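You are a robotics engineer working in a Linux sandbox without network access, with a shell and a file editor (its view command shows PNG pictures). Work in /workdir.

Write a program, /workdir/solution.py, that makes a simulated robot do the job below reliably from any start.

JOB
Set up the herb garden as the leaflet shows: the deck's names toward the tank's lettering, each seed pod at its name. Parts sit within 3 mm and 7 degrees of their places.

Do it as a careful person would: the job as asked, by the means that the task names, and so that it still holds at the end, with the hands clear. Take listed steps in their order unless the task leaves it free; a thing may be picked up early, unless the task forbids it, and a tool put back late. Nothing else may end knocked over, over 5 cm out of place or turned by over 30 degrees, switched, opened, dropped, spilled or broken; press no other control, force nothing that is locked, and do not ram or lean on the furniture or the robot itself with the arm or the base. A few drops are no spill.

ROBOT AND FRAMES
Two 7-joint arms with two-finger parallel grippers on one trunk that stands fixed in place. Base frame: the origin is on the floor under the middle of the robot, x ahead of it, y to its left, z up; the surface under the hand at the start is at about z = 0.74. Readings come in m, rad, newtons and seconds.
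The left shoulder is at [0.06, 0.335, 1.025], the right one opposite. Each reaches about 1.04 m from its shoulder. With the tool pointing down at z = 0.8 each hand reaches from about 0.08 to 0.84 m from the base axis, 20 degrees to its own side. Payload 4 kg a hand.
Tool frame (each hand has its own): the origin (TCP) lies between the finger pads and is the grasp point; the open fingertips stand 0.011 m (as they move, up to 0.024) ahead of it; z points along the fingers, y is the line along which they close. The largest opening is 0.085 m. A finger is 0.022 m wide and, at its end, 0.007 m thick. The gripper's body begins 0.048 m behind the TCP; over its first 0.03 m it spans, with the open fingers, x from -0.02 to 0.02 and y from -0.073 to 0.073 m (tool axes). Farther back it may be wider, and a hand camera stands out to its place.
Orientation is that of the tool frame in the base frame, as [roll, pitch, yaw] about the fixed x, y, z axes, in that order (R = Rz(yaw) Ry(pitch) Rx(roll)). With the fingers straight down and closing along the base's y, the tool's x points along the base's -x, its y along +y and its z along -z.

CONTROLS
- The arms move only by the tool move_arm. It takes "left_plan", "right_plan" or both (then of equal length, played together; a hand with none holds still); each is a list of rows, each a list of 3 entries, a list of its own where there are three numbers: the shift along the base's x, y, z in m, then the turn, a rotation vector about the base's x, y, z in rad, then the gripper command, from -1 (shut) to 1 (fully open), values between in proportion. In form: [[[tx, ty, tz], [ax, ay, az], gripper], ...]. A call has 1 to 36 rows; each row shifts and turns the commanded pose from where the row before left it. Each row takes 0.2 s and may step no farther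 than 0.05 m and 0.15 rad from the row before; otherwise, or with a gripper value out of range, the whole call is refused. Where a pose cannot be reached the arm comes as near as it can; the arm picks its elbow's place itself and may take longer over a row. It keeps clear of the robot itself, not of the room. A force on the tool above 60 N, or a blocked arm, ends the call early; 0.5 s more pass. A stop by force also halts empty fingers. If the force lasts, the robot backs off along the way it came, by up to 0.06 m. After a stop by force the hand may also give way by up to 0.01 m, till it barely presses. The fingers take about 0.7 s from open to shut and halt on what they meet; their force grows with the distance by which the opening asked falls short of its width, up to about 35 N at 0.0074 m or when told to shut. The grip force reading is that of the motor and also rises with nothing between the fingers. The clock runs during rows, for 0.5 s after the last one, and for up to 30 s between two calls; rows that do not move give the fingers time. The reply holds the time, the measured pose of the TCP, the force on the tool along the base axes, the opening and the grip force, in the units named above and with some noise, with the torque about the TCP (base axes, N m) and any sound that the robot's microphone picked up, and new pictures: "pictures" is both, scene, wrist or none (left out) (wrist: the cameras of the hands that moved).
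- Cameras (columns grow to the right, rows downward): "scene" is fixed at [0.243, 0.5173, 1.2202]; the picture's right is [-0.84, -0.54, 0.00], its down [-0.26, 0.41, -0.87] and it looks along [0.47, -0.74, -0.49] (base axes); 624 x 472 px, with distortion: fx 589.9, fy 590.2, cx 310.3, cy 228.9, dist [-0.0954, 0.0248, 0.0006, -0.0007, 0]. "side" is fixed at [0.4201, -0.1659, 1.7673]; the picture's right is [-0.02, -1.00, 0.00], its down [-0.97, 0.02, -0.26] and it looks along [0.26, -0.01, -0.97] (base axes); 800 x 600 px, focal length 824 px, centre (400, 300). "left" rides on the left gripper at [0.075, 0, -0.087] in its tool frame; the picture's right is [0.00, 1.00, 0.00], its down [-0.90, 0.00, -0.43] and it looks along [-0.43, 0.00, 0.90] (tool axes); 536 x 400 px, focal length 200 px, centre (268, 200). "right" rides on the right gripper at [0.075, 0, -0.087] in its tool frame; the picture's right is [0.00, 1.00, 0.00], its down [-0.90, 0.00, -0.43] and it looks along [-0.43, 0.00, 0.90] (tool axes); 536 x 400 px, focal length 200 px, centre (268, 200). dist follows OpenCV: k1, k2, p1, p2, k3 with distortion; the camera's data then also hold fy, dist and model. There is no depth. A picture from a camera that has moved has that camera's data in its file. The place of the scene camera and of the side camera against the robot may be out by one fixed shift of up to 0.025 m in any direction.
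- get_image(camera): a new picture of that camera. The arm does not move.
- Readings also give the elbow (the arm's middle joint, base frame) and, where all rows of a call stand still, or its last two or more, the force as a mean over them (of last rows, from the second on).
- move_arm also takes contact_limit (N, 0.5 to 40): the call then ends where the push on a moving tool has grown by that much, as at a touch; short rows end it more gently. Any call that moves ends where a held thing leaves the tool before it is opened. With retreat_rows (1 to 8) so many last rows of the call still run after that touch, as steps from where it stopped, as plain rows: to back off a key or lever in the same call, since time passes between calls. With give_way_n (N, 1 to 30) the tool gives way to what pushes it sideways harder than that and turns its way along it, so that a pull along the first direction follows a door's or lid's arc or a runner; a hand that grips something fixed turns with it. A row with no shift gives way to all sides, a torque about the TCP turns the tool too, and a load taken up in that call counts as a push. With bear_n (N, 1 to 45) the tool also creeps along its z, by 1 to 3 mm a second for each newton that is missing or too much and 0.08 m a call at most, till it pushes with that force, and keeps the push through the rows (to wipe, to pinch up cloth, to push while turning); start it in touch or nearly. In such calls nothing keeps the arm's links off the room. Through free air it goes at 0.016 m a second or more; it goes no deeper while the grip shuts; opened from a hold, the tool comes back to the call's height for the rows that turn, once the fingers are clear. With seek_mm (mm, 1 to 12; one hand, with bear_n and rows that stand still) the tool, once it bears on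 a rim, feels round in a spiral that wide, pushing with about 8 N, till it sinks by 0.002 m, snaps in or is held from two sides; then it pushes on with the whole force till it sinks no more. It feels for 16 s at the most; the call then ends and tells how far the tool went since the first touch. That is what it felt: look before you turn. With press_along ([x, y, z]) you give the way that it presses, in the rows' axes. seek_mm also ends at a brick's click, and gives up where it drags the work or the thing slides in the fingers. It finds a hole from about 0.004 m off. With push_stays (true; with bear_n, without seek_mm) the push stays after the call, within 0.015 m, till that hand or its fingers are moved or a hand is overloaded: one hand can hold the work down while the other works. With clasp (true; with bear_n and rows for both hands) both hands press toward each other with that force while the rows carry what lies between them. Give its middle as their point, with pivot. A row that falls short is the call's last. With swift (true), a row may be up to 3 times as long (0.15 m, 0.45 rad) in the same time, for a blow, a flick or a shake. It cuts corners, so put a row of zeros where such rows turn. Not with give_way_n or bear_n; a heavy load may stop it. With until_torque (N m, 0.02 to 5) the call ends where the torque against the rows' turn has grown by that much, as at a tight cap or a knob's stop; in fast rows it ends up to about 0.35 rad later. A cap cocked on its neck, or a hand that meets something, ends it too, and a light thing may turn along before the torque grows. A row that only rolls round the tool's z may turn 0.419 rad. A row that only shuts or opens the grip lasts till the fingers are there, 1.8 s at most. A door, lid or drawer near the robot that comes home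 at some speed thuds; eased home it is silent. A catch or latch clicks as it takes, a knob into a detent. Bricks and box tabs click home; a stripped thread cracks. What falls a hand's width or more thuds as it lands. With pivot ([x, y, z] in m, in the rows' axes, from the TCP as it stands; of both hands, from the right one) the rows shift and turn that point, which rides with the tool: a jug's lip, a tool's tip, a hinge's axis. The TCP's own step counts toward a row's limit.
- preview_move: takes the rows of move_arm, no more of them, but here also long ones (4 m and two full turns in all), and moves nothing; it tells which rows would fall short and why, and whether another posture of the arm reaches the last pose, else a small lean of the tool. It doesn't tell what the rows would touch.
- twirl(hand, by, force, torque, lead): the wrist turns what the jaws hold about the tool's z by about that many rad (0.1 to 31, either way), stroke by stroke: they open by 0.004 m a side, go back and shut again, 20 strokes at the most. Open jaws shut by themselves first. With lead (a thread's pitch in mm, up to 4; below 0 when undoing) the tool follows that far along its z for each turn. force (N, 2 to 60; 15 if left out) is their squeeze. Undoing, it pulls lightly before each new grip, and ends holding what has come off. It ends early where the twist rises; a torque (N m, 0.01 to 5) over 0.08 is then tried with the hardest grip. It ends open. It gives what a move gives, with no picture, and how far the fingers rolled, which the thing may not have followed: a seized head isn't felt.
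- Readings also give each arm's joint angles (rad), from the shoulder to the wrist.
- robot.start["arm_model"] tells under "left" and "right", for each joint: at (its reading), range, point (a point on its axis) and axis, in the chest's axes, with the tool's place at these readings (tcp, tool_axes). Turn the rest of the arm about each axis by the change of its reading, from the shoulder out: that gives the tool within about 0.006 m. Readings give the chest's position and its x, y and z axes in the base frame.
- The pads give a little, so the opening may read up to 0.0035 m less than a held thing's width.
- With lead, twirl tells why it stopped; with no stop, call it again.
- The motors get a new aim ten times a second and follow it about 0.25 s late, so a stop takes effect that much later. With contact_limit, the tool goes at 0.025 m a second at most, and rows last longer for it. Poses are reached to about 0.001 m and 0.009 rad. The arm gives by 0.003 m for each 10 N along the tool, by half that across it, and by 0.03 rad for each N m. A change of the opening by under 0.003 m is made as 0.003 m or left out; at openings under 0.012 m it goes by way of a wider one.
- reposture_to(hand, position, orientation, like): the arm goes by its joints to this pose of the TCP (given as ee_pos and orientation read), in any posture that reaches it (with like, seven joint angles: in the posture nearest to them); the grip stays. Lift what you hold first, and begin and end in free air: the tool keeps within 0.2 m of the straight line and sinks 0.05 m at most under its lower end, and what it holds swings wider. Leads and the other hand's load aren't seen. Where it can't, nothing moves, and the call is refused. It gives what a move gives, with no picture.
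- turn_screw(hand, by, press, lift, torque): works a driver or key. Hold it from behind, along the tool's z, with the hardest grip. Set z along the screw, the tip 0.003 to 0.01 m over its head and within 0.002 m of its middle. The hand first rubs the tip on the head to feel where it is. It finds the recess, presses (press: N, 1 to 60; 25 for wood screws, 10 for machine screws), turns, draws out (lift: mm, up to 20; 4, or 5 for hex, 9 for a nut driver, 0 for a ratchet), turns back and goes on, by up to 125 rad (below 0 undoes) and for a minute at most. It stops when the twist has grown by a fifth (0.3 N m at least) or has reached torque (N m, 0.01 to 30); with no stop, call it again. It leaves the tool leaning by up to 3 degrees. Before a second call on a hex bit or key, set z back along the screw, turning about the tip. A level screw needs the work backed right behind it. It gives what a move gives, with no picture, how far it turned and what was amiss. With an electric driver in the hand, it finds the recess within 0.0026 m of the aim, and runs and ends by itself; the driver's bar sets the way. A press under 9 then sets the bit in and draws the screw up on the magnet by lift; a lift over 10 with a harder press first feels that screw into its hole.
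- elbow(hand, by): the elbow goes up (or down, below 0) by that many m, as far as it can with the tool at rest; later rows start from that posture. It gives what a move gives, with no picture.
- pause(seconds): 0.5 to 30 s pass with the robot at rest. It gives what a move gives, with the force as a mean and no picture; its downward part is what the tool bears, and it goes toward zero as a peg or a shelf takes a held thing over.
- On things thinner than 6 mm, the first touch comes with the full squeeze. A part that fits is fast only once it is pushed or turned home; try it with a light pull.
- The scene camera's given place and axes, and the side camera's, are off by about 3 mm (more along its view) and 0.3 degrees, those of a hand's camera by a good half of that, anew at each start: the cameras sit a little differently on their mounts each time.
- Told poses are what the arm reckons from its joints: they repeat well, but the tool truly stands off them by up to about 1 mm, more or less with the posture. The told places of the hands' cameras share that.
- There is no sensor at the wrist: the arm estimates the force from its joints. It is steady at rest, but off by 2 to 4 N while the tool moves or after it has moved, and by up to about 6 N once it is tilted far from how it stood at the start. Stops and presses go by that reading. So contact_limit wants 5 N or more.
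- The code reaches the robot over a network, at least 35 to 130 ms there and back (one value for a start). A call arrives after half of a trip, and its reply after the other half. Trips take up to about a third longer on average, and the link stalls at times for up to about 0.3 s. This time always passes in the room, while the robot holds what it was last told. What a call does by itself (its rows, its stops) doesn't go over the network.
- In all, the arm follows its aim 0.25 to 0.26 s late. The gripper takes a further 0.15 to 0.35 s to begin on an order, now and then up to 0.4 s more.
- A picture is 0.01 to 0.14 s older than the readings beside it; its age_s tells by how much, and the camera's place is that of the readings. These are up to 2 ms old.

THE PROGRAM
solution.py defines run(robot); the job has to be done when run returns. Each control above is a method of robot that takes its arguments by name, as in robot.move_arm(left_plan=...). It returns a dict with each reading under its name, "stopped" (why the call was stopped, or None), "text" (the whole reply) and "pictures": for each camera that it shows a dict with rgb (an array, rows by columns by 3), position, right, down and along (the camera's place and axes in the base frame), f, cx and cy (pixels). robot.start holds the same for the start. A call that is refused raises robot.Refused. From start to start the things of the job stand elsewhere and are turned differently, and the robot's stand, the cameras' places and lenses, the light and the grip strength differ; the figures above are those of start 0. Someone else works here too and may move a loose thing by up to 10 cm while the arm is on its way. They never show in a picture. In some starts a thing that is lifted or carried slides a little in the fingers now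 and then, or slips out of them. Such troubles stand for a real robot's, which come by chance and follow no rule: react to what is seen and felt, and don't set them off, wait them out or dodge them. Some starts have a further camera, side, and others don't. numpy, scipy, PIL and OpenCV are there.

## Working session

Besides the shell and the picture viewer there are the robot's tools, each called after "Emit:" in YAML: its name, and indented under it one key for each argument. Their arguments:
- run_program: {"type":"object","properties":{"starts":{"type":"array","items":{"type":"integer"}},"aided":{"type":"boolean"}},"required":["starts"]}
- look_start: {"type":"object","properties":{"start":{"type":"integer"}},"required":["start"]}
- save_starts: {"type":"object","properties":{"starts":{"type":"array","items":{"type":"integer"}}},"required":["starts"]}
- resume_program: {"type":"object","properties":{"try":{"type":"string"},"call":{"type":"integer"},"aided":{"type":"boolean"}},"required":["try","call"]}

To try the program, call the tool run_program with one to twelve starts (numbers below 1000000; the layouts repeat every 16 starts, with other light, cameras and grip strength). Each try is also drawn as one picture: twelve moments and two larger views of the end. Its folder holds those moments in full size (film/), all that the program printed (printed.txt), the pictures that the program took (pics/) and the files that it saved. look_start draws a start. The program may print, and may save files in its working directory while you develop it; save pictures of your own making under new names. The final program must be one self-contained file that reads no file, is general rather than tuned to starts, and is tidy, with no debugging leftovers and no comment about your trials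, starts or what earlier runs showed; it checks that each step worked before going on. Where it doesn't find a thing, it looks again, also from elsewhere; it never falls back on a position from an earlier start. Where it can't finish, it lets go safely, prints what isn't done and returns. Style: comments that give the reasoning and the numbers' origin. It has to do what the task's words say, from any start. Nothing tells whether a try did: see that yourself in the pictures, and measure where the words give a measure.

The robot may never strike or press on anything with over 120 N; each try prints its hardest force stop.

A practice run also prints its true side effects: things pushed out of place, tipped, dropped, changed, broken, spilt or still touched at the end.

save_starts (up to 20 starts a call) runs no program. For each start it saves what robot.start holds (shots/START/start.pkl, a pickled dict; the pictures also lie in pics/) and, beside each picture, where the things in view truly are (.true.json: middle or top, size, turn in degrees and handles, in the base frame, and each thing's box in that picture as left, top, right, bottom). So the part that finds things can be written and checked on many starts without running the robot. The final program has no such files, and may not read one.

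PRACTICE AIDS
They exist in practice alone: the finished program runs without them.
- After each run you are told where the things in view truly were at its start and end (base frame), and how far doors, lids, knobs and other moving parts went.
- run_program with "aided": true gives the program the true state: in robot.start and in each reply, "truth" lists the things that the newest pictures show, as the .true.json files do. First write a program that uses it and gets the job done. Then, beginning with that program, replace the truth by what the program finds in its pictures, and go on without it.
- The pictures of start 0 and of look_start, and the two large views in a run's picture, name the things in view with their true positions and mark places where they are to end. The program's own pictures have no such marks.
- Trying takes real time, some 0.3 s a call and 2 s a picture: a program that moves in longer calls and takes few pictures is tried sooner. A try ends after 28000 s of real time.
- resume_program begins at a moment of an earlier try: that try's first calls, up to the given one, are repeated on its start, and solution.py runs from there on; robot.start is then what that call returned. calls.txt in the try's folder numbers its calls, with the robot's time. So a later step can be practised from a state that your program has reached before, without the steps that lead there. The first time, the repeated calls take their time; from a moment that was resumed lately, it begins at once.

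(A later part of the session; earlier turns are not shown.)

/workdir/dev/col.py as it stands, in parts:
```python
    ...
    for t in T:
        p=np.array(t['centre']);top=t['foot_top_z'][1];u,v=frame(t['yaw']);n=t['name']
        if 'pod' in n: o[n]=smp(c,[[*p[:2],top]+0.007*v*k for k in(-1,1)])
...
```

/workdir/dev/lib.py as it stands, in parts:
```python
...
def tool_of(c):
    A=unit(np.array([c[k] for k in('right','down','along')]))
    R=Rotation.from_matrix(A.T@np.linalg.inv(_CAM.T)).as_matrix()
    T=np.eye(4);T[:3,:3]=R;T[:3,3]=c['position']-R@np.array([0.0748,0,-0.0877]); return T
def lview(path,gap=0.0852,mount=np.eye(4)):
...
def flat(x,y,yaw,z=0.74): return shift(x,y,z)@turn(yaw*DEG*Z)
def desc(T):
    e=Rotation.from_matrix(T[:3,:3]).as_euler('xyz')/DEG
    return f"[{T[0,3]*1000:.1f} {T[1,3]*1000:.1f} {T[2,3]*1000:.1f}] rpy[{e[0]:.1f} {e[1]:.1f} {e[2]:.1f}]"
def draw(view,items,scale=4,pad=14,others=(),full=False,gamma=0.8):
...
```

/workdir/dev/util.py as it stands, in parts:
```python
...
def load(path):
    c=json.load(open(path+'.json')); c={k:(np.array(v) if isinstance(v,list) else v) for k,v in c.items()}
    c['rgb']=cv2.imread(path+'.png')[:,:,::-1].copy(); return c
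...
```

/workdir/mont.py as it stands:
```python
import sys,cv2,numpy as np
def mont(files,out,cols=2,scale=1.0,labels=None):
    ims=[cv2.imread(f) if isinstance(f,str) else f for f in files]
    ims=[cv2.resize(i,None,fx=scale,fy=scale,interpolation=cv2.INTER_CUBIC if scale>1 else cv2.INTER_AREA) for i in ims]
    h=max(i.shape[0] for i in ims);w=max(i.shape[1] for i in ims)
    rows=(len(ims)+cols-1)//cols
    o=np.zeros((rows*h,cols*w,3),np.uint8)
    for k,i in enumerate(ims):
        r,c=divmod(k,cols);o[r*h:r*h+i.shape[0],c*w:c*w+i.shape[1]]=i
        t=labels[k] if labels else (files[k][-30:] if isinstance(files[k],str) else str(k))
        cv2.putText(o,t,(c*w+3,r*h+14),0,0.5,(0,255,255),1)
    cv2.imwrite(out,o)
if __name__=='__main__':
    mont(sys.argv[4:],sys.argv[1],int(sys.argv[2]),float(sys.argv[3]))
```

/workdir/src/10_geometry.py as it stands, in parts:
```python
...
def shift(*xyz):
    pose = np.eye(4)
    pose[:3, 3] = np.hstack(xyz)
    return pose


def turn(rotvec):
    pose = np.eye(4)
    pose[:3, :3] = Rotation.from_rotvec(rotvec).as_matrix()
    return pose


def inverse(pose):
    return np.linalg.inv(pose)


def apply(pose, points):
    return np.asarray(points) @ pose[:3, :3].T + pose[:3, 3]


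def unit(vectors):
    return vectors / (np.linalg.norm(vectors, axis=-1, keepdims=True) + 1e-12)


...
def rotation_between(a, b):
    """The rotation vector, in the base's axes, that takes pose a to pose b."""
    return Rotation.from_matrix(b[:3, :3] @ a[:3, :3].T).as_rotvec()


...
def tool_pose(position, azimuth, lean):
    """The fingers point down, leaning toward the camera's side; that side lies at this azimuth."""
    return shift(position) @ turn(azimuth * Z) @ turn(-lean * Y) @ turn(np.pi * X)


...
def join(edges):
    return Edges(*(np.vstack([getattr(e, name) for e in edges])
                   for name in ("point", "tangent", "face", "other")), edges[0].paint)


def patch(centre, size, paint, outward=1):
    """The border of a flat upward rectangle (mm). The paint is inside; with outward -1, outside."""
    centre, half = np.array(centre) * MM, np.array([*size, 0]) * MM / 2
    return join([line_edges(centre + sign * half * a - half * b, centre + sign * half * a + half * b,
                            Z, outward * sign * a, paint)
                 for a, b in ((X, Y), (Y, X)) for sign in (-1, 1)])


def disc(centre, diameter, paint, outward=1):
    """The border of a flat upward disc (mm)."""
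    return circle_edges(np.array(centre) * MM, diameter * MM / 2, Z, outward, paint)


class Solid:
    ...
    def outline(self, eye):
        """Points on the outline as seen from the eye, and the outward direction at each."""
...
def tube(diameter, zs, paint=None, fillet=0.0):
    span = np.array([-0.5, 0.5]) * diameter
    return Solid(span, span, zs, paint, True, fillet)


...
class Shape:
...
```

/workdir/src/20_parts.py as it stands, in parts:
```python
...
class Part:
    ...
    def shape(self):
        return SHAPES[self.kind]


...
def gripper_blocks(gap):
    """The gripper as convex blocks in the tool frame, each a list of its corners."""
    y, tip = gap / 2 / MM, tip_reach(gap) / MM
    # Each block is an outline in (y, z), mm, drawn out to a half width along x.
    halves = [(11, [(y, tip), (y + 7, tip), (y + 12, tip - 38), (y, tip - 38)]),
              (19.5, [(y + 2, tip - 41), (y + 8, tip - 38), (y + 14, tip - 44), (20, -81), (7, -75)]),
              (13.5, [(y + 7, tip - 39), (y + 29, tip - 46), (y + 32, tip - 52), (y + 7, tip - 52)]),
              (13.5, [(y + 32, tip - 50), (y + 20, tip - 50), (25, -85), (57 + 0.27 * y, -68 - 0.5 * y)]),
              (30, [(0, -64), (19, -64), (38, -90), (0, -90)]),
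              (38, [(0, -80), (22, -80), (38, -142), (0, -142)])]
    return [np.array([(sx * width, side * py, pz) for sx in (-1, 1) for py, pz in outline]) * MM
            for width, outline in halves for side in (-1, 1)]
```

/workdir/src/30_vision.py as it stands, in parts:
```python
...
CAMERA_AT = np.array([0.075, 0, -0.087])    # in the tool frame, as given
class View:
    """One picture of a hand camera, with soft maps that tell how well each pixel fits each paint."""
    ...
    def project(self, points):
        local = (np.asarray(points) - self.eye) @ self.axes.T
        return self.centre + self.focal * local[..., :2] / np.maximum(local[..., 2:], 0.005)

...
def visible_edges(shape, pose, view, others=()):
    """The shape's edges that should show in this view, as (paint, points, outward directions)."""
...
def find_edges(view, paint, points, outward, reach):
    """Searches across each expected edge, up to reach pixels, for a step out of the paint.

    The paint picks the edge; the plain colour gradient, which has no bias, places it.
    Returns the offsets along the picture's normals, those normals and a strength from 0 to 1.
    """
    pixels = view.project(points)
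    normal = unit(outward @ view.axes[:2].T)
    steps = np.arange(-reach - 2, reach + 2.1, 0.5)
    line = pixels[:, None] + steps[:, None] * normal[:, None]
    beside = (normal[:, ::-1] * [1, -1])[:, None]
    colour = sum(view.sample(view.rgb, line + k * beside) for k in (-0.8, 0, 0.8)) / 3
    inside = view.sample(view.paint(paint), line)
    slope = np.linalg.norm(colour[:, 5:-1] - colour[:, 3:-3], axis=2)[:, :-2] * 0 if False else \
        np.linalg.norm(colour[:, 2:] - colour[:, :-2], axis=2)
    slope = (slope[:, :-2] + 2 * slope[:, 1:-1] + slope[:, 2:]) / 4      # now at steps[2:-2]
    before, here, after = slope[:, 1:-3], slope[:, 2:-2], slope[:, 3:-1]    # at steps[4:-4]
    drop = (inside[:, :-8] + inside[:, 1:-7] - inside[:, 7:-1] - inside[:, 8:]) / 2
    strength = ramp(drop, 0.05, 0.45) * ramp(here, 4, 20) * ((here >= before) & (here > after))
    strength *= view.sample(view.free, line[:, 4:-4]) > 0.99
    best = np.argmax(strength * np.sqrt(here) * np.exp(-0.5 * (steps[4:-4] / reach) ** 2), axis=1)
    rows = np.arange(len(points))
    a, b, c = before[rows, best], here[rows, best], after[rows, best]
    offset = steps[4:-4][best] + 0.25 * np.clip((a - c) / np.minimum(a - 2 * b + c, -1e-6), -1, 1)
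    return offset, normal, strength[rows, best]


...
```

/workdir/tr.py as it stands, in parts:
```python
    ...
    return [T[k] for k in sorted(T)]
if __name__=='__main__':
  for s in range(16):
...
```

View /workdir/v/a.png

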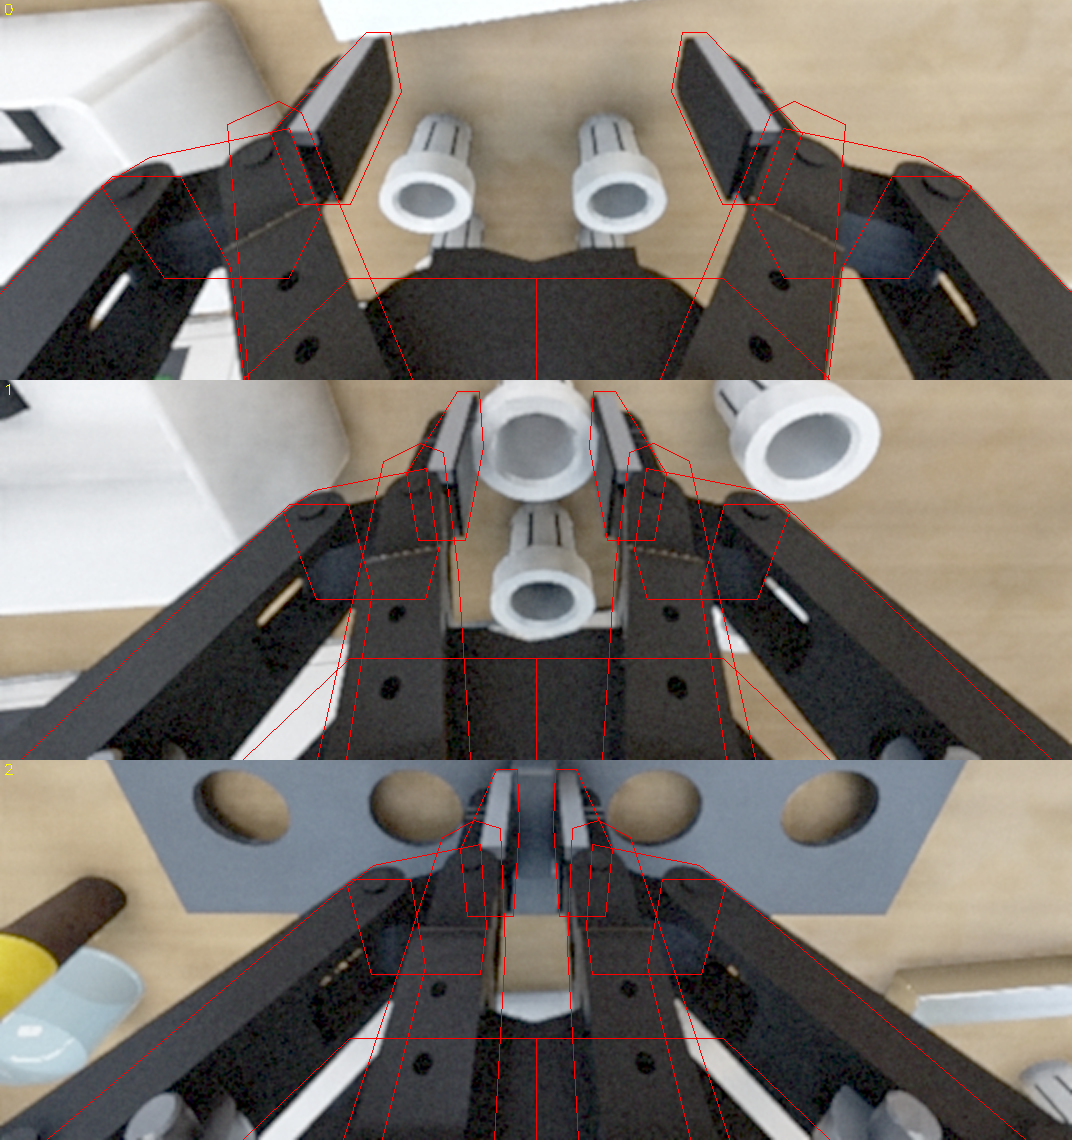

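```bash
cd /workdir; df -h . | tail -1; sed -i 's/(30, \[(0, -64), (19, -64), (38, -90), (0, -90)\])/(30, [(0, -61), (17, -61), (38, -90), (0, -90)])/' src/20_parts.py
python3 - <<'E'
import re
s=open('/workdir/src/30_vision.py').read()
a=s.index("    slope = np.linalg.norm(colour[:, 5:-1]"); b=s.index("    slope = (slope[:, :-2]")
s=s[:a]+"    slope = np.linalg.norm(colour[:, 2:] - colour[:, :-2], axis=2)\n"+s[b:]
open('/workdir/src/30_vision.py','w').write(s)
E
cat > dev/base3.py <<'E'
import pickle
np.set_printoptions(precision=4, suppress=True, linewidth=160)
def H(p,az,lean=0): return tool_pose(p,az*DEG,lean*DEG)
class Bot:
    def __init__(s,robot):
        s.r=robot; s.last=robot.start; s.v=False; s.n=0
        s.g={h:1. for h in('left','right')}; s.cmd={h:s.pose(h) for h in s.g}
        for h in s.g: s.save(h,robot.start['pictures'][h],'start',robot.start.get('truth'))
    def pose(s,h):
        return shift(s.last[h+'_ee_pos'])@turn(Rotation.from_euler('xyz',s.last[h+'_orientation']).as_rotvec())
    def save(s,h,pic,tag,truth):
        d=dict(pic); d['rgb']=cv2.imencode('.png',pic['rgb'])[1]; d.update(tool=s.pose(h),gap=s.last[h+'_finger_gap'],hand=h,truth=truth,tag=tag)
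        pickle.dump(d,open(f'v{s.n:03d}_{h[0]}_{tag}.pkl','wb')); s.n+=1
    def look(s,h,tag):
        s.last=s.r.move_arm(**{h+'_plan':[[[0,0,0],[0,0,0],s.g[h]]]},pictures='wrist')
        s.save(h,s.last['pictures'][h],tag,s.last.get('truth'))
    def go(s,h,*way,gap=None,step=0.04,still=0,**k):
        rows=[]; T=s.cmd[h]
        if gap is not None: s.g[h]=float(np.clip(gap/0.0425-1,-1,1))
        for Q in way:
            w=rotation_between(T,Q); d=Q[:3,3]-T[:3,3]
            n=int(max(1,np.ceil(np.linalg.norm(d)/step),np.ceil(np.linalg.norm(w)/0.14)))
            rows+=[[(d/n).tolist(),(w/n).tolist(),s.g[h]]]*n; T=Q
        rows+=[[[0,0,0],[0,0,0],s.g[h]]]*still
        s.cmd[h]=T
        while rows:
            c,rows=rows[:36],rows[36:]
            s.last=s.r.move_arm(**{h+'_plan':c},pictures='none',**k)
            if s.last['stopped']: print('STOP',s.last['stopped']); s.cmd[h]=s.pose(h); break
        Q=s.pose(h); e=(Q[:3,3]-T[:3,3])*1000
        snd=[l for l in s.last['text'].split('\n') if 'sound' in l or 'short' in l]
        if s.v or snd or np.linalg.norm(e)>2.5 or s.last['stopped']: print(' ',h[0],'t',s.last['time_s'],'at',Q[:3,3],'err',e.round(1),(rotation_between(T,Q)/DEG).round(1),'F',s.last[h+'_wrist_force'],'gap',s.last[h+'_finger_gap'],'j',s.last[h+'_joint angles'],snd)
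        return s.last
    def settle(s,h,T,n=4,tol=0.0005):
        for i in range(n):
            e=T[:3,3]-s.pose(h)[:3,3]
            if np.linalg.norm(e[:2])<tol: break
            s.go(h,shift(e*0.7)@s.cmd[h])
    def grip(s,h,gap):
        s.g[h]=float(np.clip(gap/0.0425-1,-1,1))
        s.last=s.r.move_arm(**{h+'_plan':[[[0,0,0],[0,0,0],s.g[h]]]},pictures='none')
        print(' ',h[0],'grip',gap,'->',s.last[h+'_finger_gap'],s.last[h+'_gripper_force'],s.last[h+'_wrist_force'],s.last['stopped'],[l for l in s.last['text'].split('\n') if 'sound' in l])
        return s.last
E
cat > dev/e4.py <<'E'
def run(robot):
    b=Bot(robot); h='right'
    b.go('left',H([0.45,0.40,1.05],180))
    def orbit(p,z,azs,tag,lean=0):
        for az in azs:
            T=H([*p,z],az,lean); ax=T[:3,:3]@np.array([-0.43,0,0.9]); c=apply(T,CAMERA_AT)
            hit=c+ax*(0.76-c[2])/ax[2]; T=shift(np.r_[p-hit[:2],0]*0.8)@T
            b.go(h,T); b.look(h,tag)
    orbit(np.array([0.5,-0.147]),0.83,[170,90,0,-90],'deck')
    orbit(np.array([0.5,-0.147]),0.87,[-45,45],'deck',20)
    orbit(np.array([0.69,-0.155]),0.85,[60,0,-60],'tank',20)
    orbit(np.array([0.69,-0.155]),0.85,[60,150],'tank',-5)
    orbit(np.array([0.75,-0.15]),0.84,[180],'tank',-20)
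    orbit(np.array([0.75,-0.15]),0.84,[80,0],'tank',25)
    orbit(np.array([0.52,-0.39]),0.83,[0,90,180],'pods')
    orbit(np.array([0.64,-0.38]),0.82,[180,90,0],'domes')
    orbit(np.array([0.53,-0.55]),0.82,[0,-90,0,90,180],'hood')
    orbit(np.array([0.53,-0.56]),0.81,[100,0],'hood',-25)
    b.go(h,H([0.5,-0.2,0.9],0))
    orbit(np.array([0.52,0.07]),0.83,[0,90,180],'pump')
    orbit(np.array([0.68,0.09]),0.83,[120,40],'basket',25)
    b.go(h,H([0.5,-0.2,1.0],40)); h='left'
    orbit(np.array([0.68,0.09]),0.82,[180,270,360,450],'basket',0)
E
(echo; cat src/10* src/20* src/30* dev/base3.py dev/e4.py) > solution.py
```

```text
/dev/vda        252G  1.7G   80G   2% /
```

Emit:
run_program:
  starts: [0]
  aided: true

```text
start 0: the program ran to its end; ended at 138 s after 75 calls; force stops 0; side effects: none; picture: runs/006_start0/film.png
truly, at the start (base frame, m): garden tank middle [0.684, -0.155, 0.77], turned -85.0 degrees; water pump middle [0.481, 0.062, 0.763], turned -77.0 degrees; planting deck middle [0.499, -0.147, 0.754], turned -89.0 degrees; grow basket middle [0.68, 0.055, 0.759], turned -83.0 degrees; basil pod middle [0.495, -0.423, 0.764], turned -103.0 degrees; grow dome middle [0.612, -0.353, 0.758], turned -82.0 degrees; grow basket middle [0.681, 0.135, 0.759], turned -99.0 degrees; dill pod middle [0.557, -0.324, 0.764], turned -77.0 degrees; grow dome middle [0.631, -0.43, 0.758], turned -94.0 degrees; grow basket middle [0.75, 0.058, 0.759], turned -72.0 degrees; chive pod middle [0.471, -0.355, 0.764], turned -91.0 degrees; grow dome middle [0.699, -0.35, 0.758], turned -92.0 degrees; grow basket middle [0.76, 0.138, 0.759], turned -110.0 degrees; thyme pod middle [0.549, -0.423, 0.764], turned -100.0 degrees; grow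 dome middle [0.815, -0.422, 0.758], turned -57.0 degrees; lamp post middle [0.594, 0.099, 0.747], turned 9.0 degrees
truly, at the end (base frame, m): garden tank middle [0.684, -0.155, 0.77], turned -85.0 degrees; water pump middle [0.481, 0.062, 0.763], turned -77.0 degrees; planting deck middle [0.499, -0.147, 0.754], turned -89.0 degrees; grow basket middle [0.68, 0.055, 0.759], turned -83.0 degrees; basil pod middle [0.495, -0.423, 0.764], turned -103.0 degrees; grow dome middle [0.612, -0.353, 0.758], turned -82.0 degrees; grow basket middle [0.681, 0.135, 0.759], turned -99.0 degrees; dill pod middle [0.557, -0.324, 0.764], turned -77.0 degrees; grow dome middle [0.631, -0.43, 0.758], turned -94.0 degrees; grow basket middle [0.75, 0.058, 0.759], turned -72.0 degrees; chive pod middle [0.471, -0.355, 0.764], turned -91.0 degrees; grow dome middle [0.699, -0.35, 0.758], turned -92.0 degrees; grow basket middle [0.76, 0.138, 0.759], turned -110.0 degrees; thyme pod middle [0.549, -0.423, 0.764], turned -100.0 degrees; grow dome middle [0.815, -0.422, 0.758], turned -57.0 degrees; lamp post middle [0.594, 0.099, 0.747], turned 9.0 degrees
  r t 93.7 at [ 0.5298 -0.5516  0.8102] err [ 1.6 -2.1  0.2] [ 0.3 -0.   0. ] F [1.1, 1.3, 2.5] gap 0.0852 j [-0.26, 0.707, -0.075, 1.808, 0.829, 0.627, 1.269] []
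  r t 97.8 at [ 0.5428 -0.5616  0.8098] err [ 2.2 -1.6 -0.2] [-0.1 -0.1  0.2] F [1.3, 1.5, 2.5] gap 0.0852 j [-0.323, 1.077, 0.103, 0.934, 0.072, 1.538, 0.374] []
  r t 107.4 at [0.522  0.0686 0.8293] err [ 2.  -1.4 -0.7] [ 0.1 -0.3  0.4] F [-0.3, 2.2, 2.1] gap 0.0852 j [0.548, 0.937, -0.354, 1.143, 0.319, 1.108, 0.668] []
  r t 114.7 at [0.6568 0.0682 0.8293] err [-35.   -1.4  -0.7] [-2.3 -4.9 12.2] F [-2.0, 1.4, 2.4] gap 0.0852 j [0.436, 1.445, -0.679, 0.023, 0.323, 1.731, 1.819] ['right hand out of reach, approached as far as the arm can: row 8 (row 8: joint 4 at its end (1 is at the shoulder); short by 0.018 m and 0.105 rad)']
  r t 118.5 at [0.6272 0.0731 0.8295] err [-34.7  -1.7  -0.5] [-5.2  1.2 11.9] F [1.2, 1.1, 0.5] gap 0.0852 j [0.485, 0.899, -0.199, 1.26, 0.143, 0.642, 0.236] []
  r t 122.0 at [ 0.4646 -0.2015  0.9996] err [-35.4  -1.5  -0.4] [-0.9  4.7 12.5] F [0.7, 2.3, 1.8] gap 0.0852 j [0.136, 0.393, -0.243, 1.538, 0.089, 1.307, 0.524] []
```

```bash
cd /workdir; cat >> dev/lib.py <<'E'
def pload(f):
    d=pickle.load(open(f,'rb')); d['rgb']=cv2.imdecode(d['rgb'],1); return d
def pview(f,mount=np.eye(4)):
    d=pload(f); v=View(d,d['tool'],d['gap'],mount); v.d=d; v.path=os.path.basename(f); return v
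E
cat > dev/ba.py <<'E'
from lib import *
from scipy.optimize import least_squares
from scipy.spatial import cKDTree
D0=dict(tl=270,tw=110,th=60,sx=32,sy=24,sv=69,sh=60,six=23,siy=15,siz=58,fx=47,fy=37,fix=41,fiy=31,fz=9,fv=0,
 dl=270,dw=110,dz=9,h1=40,h2=98,hv=6,hd=31,bv=-23,bl=46,bw=8,
 px=40,py=30,pz=34,nd=10,nz=46, kd=36,kz=38,kf=28,kb=30,kb0=26,ki=23,kiz=37, cd=23,cz=48,cf=32,cb=21,cb0=18, md=44,mz=37,
 hl=200,hw=54,hz=12,hy=-63,aw=24,az=10,cx=30,cy=24,ch=30,sl=30,sw=2.5,sp=10,sy0=-63,ox=22,oy=14,ol=160)
def shapes(d):
    globals().update(d); S={}
    S['tank']=Shape([box(tl,tw,(0,3)),box(tl-8,3,(0,th),"white",(0,-tw/2+1.5)),box(tl-8,3,(0,th),"white",(0,tw/2-1.5)),box(3,tw-8,(0,th),"white",(-tl/2+1.5,0)),box(3,tw-8,(0,th),"white",(tl/2-1.5,0)),box(sx,sy,(0,sh),"white",(0,sv))],
      [patch((0,fv,fz),(fx,fy),"dark"),patch((0,fv,fz),(fix,fiy),"dark",-1),patch((0,sv,siz),(six,siy),"shade")])
    S['pump']=Shape([box(px,py,(0,pz),"black",fillet=3),tube(nd,(pz,nz),"blue")])
    HX=(-h2,-h1,h1,h2)
    S['deck']=Shape([box(dl,dw,(dz-3,dz),"slate"),box(262,102,(0,6)),box(12,40,(9,29))],[join([patch((x,bv,dz),(bl,bw),"vivid") for x in HX]),join([disc((x,hv,dz),hd,"slate",-1) for x in HX])])
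    S['basket']=Shape([tube(kd,(kf,kz),"white"),tube(kb,(4,kf),"white"),tube(kb0,(0,4),"white")],[disc((0,0,kiz),ki,"shade")])
    for herb,c in HERBS.items(): S[herb]=Shape([tube(cd,(cf,cz),c),tube(cb,(2,cf),"black"),tube(cb0,(0,2),"black")])
    S['dome']=Shape([tube(md,(0,mz),"glass",fillet=2)])
    S['post']=Shape([box(ox,oy,(0,ol),"white")])
    S['hood']=Shape([box(hl,hw,(0,hz),"white",(0,hy),fillet=3),box(aw,26,(2,az),"white",(0,-24)),box(cx,cy,(0,ch),"white")],[join([patch((x*sp,sy0,hz),(sw,sl),"dark") for x in range(-7,8)])])
    return S
def from_truth(T):
    out=[]
    for t in T:
        n=t['name'].split(); k=n[0] if n[1]=='pod' else n[1]; c=t['centre']; P=flat(c[0],c[1],t['yaw'],t['foot_top_z'][0])
        if k=='tank': P=P@shift(0,-0.013,0)
        if k=='post': P=flat(c[0],c[1],t['yaw']+90,c[2])@turn(-90*DEG*Y)@turn(90*DEG*Z)@shift(0,0,-0.08)
        out.append(Part(k,P))
    return out
def allpts(shape,pose,v):
    eye=apply(inverse(pose),v.eye); G=[s.outline(eye)[0] for s in shape.solids if s.paint]+[m.point for m in shape.marks]
    return [v.project(apply(pose,g)) if len(g) else np.zeros((1,2)) for g in G]
def setmount(v,m):
    c=v.tool@m@inverse(v.tool); d=v.d
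    v.eye=apply(c,d['position']); v.axes=unit(np.array([d[k] for k in("right","down","along")]))@c[:3,:3].T
def mt(x): return shift(CAMERA_AT+x[:3]*MM)@turn(x[3:]*DEG)@shift(-CAMERA_AT)
def adjust(views,parts,use,free,d,m,freemount,its=(5,3,2,2),others=None,dz=False):
    for reach in its:
        S=shapes(d); SHAPES.update(S); obs=[]
        for v in views:
            setmount(v,mt(m))
            for i,p in enumerate(use):
                if np.linalg.norm(apply(p.pose,[0,0,.02])-v.eye)>0.26: continue
                g=[]
                for paint,P,O,idx in visible_edges(S[p.kind],p.pose,v,[o for o in parts if o is not p]):
                    off,n,s=find_edges(v,paint,P,O,reach); k=s>0.3
                    if k.any(): g.append((idx,(v.project(P)+off[:,None]*n)[k],n[k],s[k]))
                if g: obs.append((v,i,g))
        def unpack(x):
            dd=dict(d); dd.update({k:d[k]+x[j] for j,k in enumerate(free)}); j=len(free)
            mm=m+(x[j:j+6] if freemount else 0); j+=6
            poses=[shift(x[j+3*i]*MM,x[j+3*i+1]*MM,0)@shift(p.pose[:3,3])@turn(x[j+3*i+2]*DEG*Z)@shift(-p.pose[:3,3])@p.pose for i,p in enumerate(use)]
            return dd,mm,poses
        def res(x,split=False):
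            dd,mm,poses=unpack(x); S=shapes(dd); r=[]
            for v in views: setmount(v,mt(mm))
            for v,i,g in obs:
                A=allpts(S[use[i].kind],poses[i],v)
                for idx,q,n,s in g:
                    a=A[idx]; j=np.argmin(((q[:,None]-a[None])**2).sum(2),1); r.append(dot(a[j]-q,n)*np.sqrt(s))
            return np.hstack(r+[x*0.3])
        x=np.zeros(len(free)+6+3*len(use))
        for _ in range(3):
            r=res(x); J=np.stack([(res(x+0.02*e)-r)/0.02 for e in np.eye(len(x))],1); J[np.abs(J)>15]=0
            for _ in range(1):
                w=1/(1+(r/(reach/3))**2); x=x-np.linalg.solve(J.T@(J*w[:,None]),J.T@(w*r))
        d,m,poses=unpack(x)
        for p,T in zip(use,poses): p.pose=T
    r=res(x); SHAPES.update(shapes(d))
    print('n',len(r),'med',np.median(np.abs(r)).round(3),'mount',m.round(2),{k:round(float(d[k]),2) for k in free})
    for p in use: print('  ',p.kind,desc(p.pose))
    return d,m
if __name__=='__main__':
    F=sorted(glob.glob('/workdir/runs/006_start0/v*_r_*.pkl')); V=[pview(f) for f in F]
    print(np.array([np.r_[apply(inverse(v.tool),v.eye)*1000,(v.axes@v.tool[:3,:3]).ravel()[[0,2,6]]*57.3] for v in V[:12]]).round(2))
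    parts=from_truth(V[0].d['truth']); K=lambda *k:[p for p in parts if p.kind in k]
    parts.append(Part('hood',flat(0.535,-0.578,180)))
    sel=lambda *t:[v for v in V if v.d['tag'] in t]
    d,m=adjust(sel('deck'),parts,K('deck'),[],dict(D0),np.zeros(6),True)
    d,m=adjust(sel('deck'),parts,K('deck'),'dl dw dz h1 h2 hv hd bv bl bw'.split(),d,m,True,(2,2))
    d,m=adjust(sel('tank'),parts,K('tank'),'tl tw th sx sy sv sh six siy siz fx fy fix fiy fz fv'.split(),d,m,False)
    d,m=adjust(sel('hood'),parts,K('hood'),'hl hw hz hy aw az cx cy ch sl sw sp sy0'.split(),d,m,False,(8,6,4,3,2,2))
    d,m=adjust(sel('pods','domes'),parts,K(*HERBS),'cd cz cf cb cb0'.split(),d,m,False)
    d,m=adjust(sel('pods','domes'),parts,K('dome')[:3],'md mz'.split(),d,m,False)
    d,m=adjust(sel('pump'),parts,K('pump'),'px py pz nd nz'.split(),d,m,False)
    d,m=adjust(sel('basket','tank'),parts,K('basket'),'kd kz kf kb kb0 ki kiz'.split(),d,m,False)
    pickle.dump((d,m,parts),open('/tmp/ba.pkl','wb'))
    for v in V: setmount(v,mt(m))
    ims=[]
    for v,k in [(sel('tank')[1],'tank'),(sel('hood')[1],'hood'),(sel('hood')[5],'hood'),(sel('pods')[2],'thyme'),(sel('domes')[0],'dome'),(sel('pump')[2],'pump'),(sel('basket')[0],'basket')]:
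        p=K(k)[0]; im=draw(v,[(SHAPES[k],p.pose)],3 if k in('tank','hood') else 6,others=[o for o in parts if o is not p]); ims.append(im)
    mont(ims[:3],'/workdir/v/a.png',1,1); mont(ims[3:],'/workdir/v/b.png',4,1)
E
cd dev; time python3 ba.py
```

```text
[[ 74.59  -0.23 -87.53  -0.01  -0.05 -24.64]
 [ 74.54  -0.   -87.35  -0.03  -0.02 -24.65]
 [ 74.87   0.07 -87.45   0.03   0.01 -24.64]
 [ 75.48  -0.11 -87.45  -0.03  -0.03 -24.71]
 [ 75.2   -0.45 -87.3    0.    -0.01 -24.68]
 [ 75.37  -0.15 -87.05  -0.01  -0.03 -24.68]
 [ 75.22   0.15 -87.58  -0.02  -0.03 -24.7 ]
 [ 75.3    0.21 -87.35  -0.01  -0.01 -24.72]
 [ 75.23  -0.09 -87.64   0.04   0.01 -24.63]
 [ 75.4   -0.2  -87.37   0.04  -0.03 -24.62]
 [ 75.01   0.33 -87.28  -0.02   0.01 -24.68]
 [ 74.67   0.15 -87.38   0.03   0.09 -24.66]]
n 2489 med 0.368 mount [ 2.16  1.6   0.3  -0.15 -0.12  0.43] {}
   deck [498.4 -146.8 740.0] rpy[0.0 0.0 -89.0]
n 2501 med 0.152 mount [ 2.76  1.56 -2.01 -0.16 -0.09  0.4 ] {'dl': 271.86, 'dw': 110.8, 'dz': 9.98, 'h1': 40.37, 'h2': 98.75, 'hv': 6.12, 'hd': 31.47, 'bv': -24.18, 'bl': 46.92, 'bw': 8.59}
   deck [498.7 -146.8 740.0] rpy[0.0 0.0 -89.0]
n 2240 med 0.363 mount [ 2.76  1.56 -2.01 -0.16 -0.09  0.4 ] {'tl': 271.43, 'tw': 110.68, 'th': 59.24, 'sx': 32.4, 'sy': 23.58, 'sv': 69.93, 'sh': 59.59, 'six': 22.22, 'siy': 14.08, 'siz': 57.66, 'fx': 47.95, 'fy': 38.86, 'fix': 41.43, 'fiy': 30.24, 'fz': 6.58, 'fv': 0.09}
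   tank [670.2 -155.3 740.0] rpy[0.0 0.0 -85.2]
n 1211 med 0.173 mount [ 2.76  1.56 -2.01 -0.16 -0.09  0.4 ] {'hl': 201.45, 'hw': 63.96, 'hz': 15.2, 'hy': -62.79, 'aw': 25.44, 'az': 12.57, 'cx': 32.13, 'cy': 52.33, 'ch': 26.65, 'sl': 40.58, 'sw': 2.61, 'sp': 10.1, 'sy0': -62.32}
   hood [537.6 -578.6 740.0] rpy[0.0 0.0 179.8]
n 1757 med 0.385 mount [ 2.76  1.56 -2.01 -0.16 -0.09  0.4 ] {'cd': 23.05, 'cz': 47.21, 'cf': 28.9, 'cb': 20.98, 'cb0': 19.79}
   basil [494.3 -422.8 740.0] rpy[0.0 0.0 -103.5]
   dill [557.2 -323.0 740.0] rpy[0.0 0.0 -77.9]
   chive [470.0 -353.2 740.0] rpy[0.0 0.0 -90.5]
   thyme [549.0 -422.5 740.0] rpy[0.0 0.0 -98.4]
n 802 med 0.391 mount [ 2.76  1.56 -2.01 -0.16 -0.09  0.4 ] {'md': 43.85, 'mz': 29.44}
   dome [612.8 -351.9 740.0] rpy[0.0 0.0 -79.4]
   dome [631.0 -430.3 740.0] rpy[0.0 0.0 -92.7]
   dome [699.3 -349.7 740.0] rpy[0.0 0.0 -86.7]
n 161 med 0.12 mount [ 2.76  1.56 -2.01 -0.16 -0.09  0.4 ] {'px': 39.81, 'py': 30.44, 'pz': 31.8, 'nd': 12.09, 'nz': 44.11}
   pump [479.4 61.9 740.0] rpy[0.0 0.0 -76.8]
n 828 med 0.204 mount [ 2.76  1.56 -2.01 -0.16 -0.09  0.4 ] {'kd': 37.37, 'kz': 38.75, 'kf': 28.86, 'kb': 27.59, 'kb0': 24.59, 'ki': 24.05, 'kiz': 37.07}
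   basket [680.0 56.2 740.0] rpy[0.0 0.0 -81.1]
   basket [680.4 136.0 740.0] rpy[0.0 0.0 -98.4]
   basket [749.0 58.7 740.0] rpy[0.0 0.0 -71.3]
   basket [759.4 137.8 740.0] rpy[0.0 0.0 -110.0]
real	0m37.823s
user	0m38.765s
sys	0m0.476s
```

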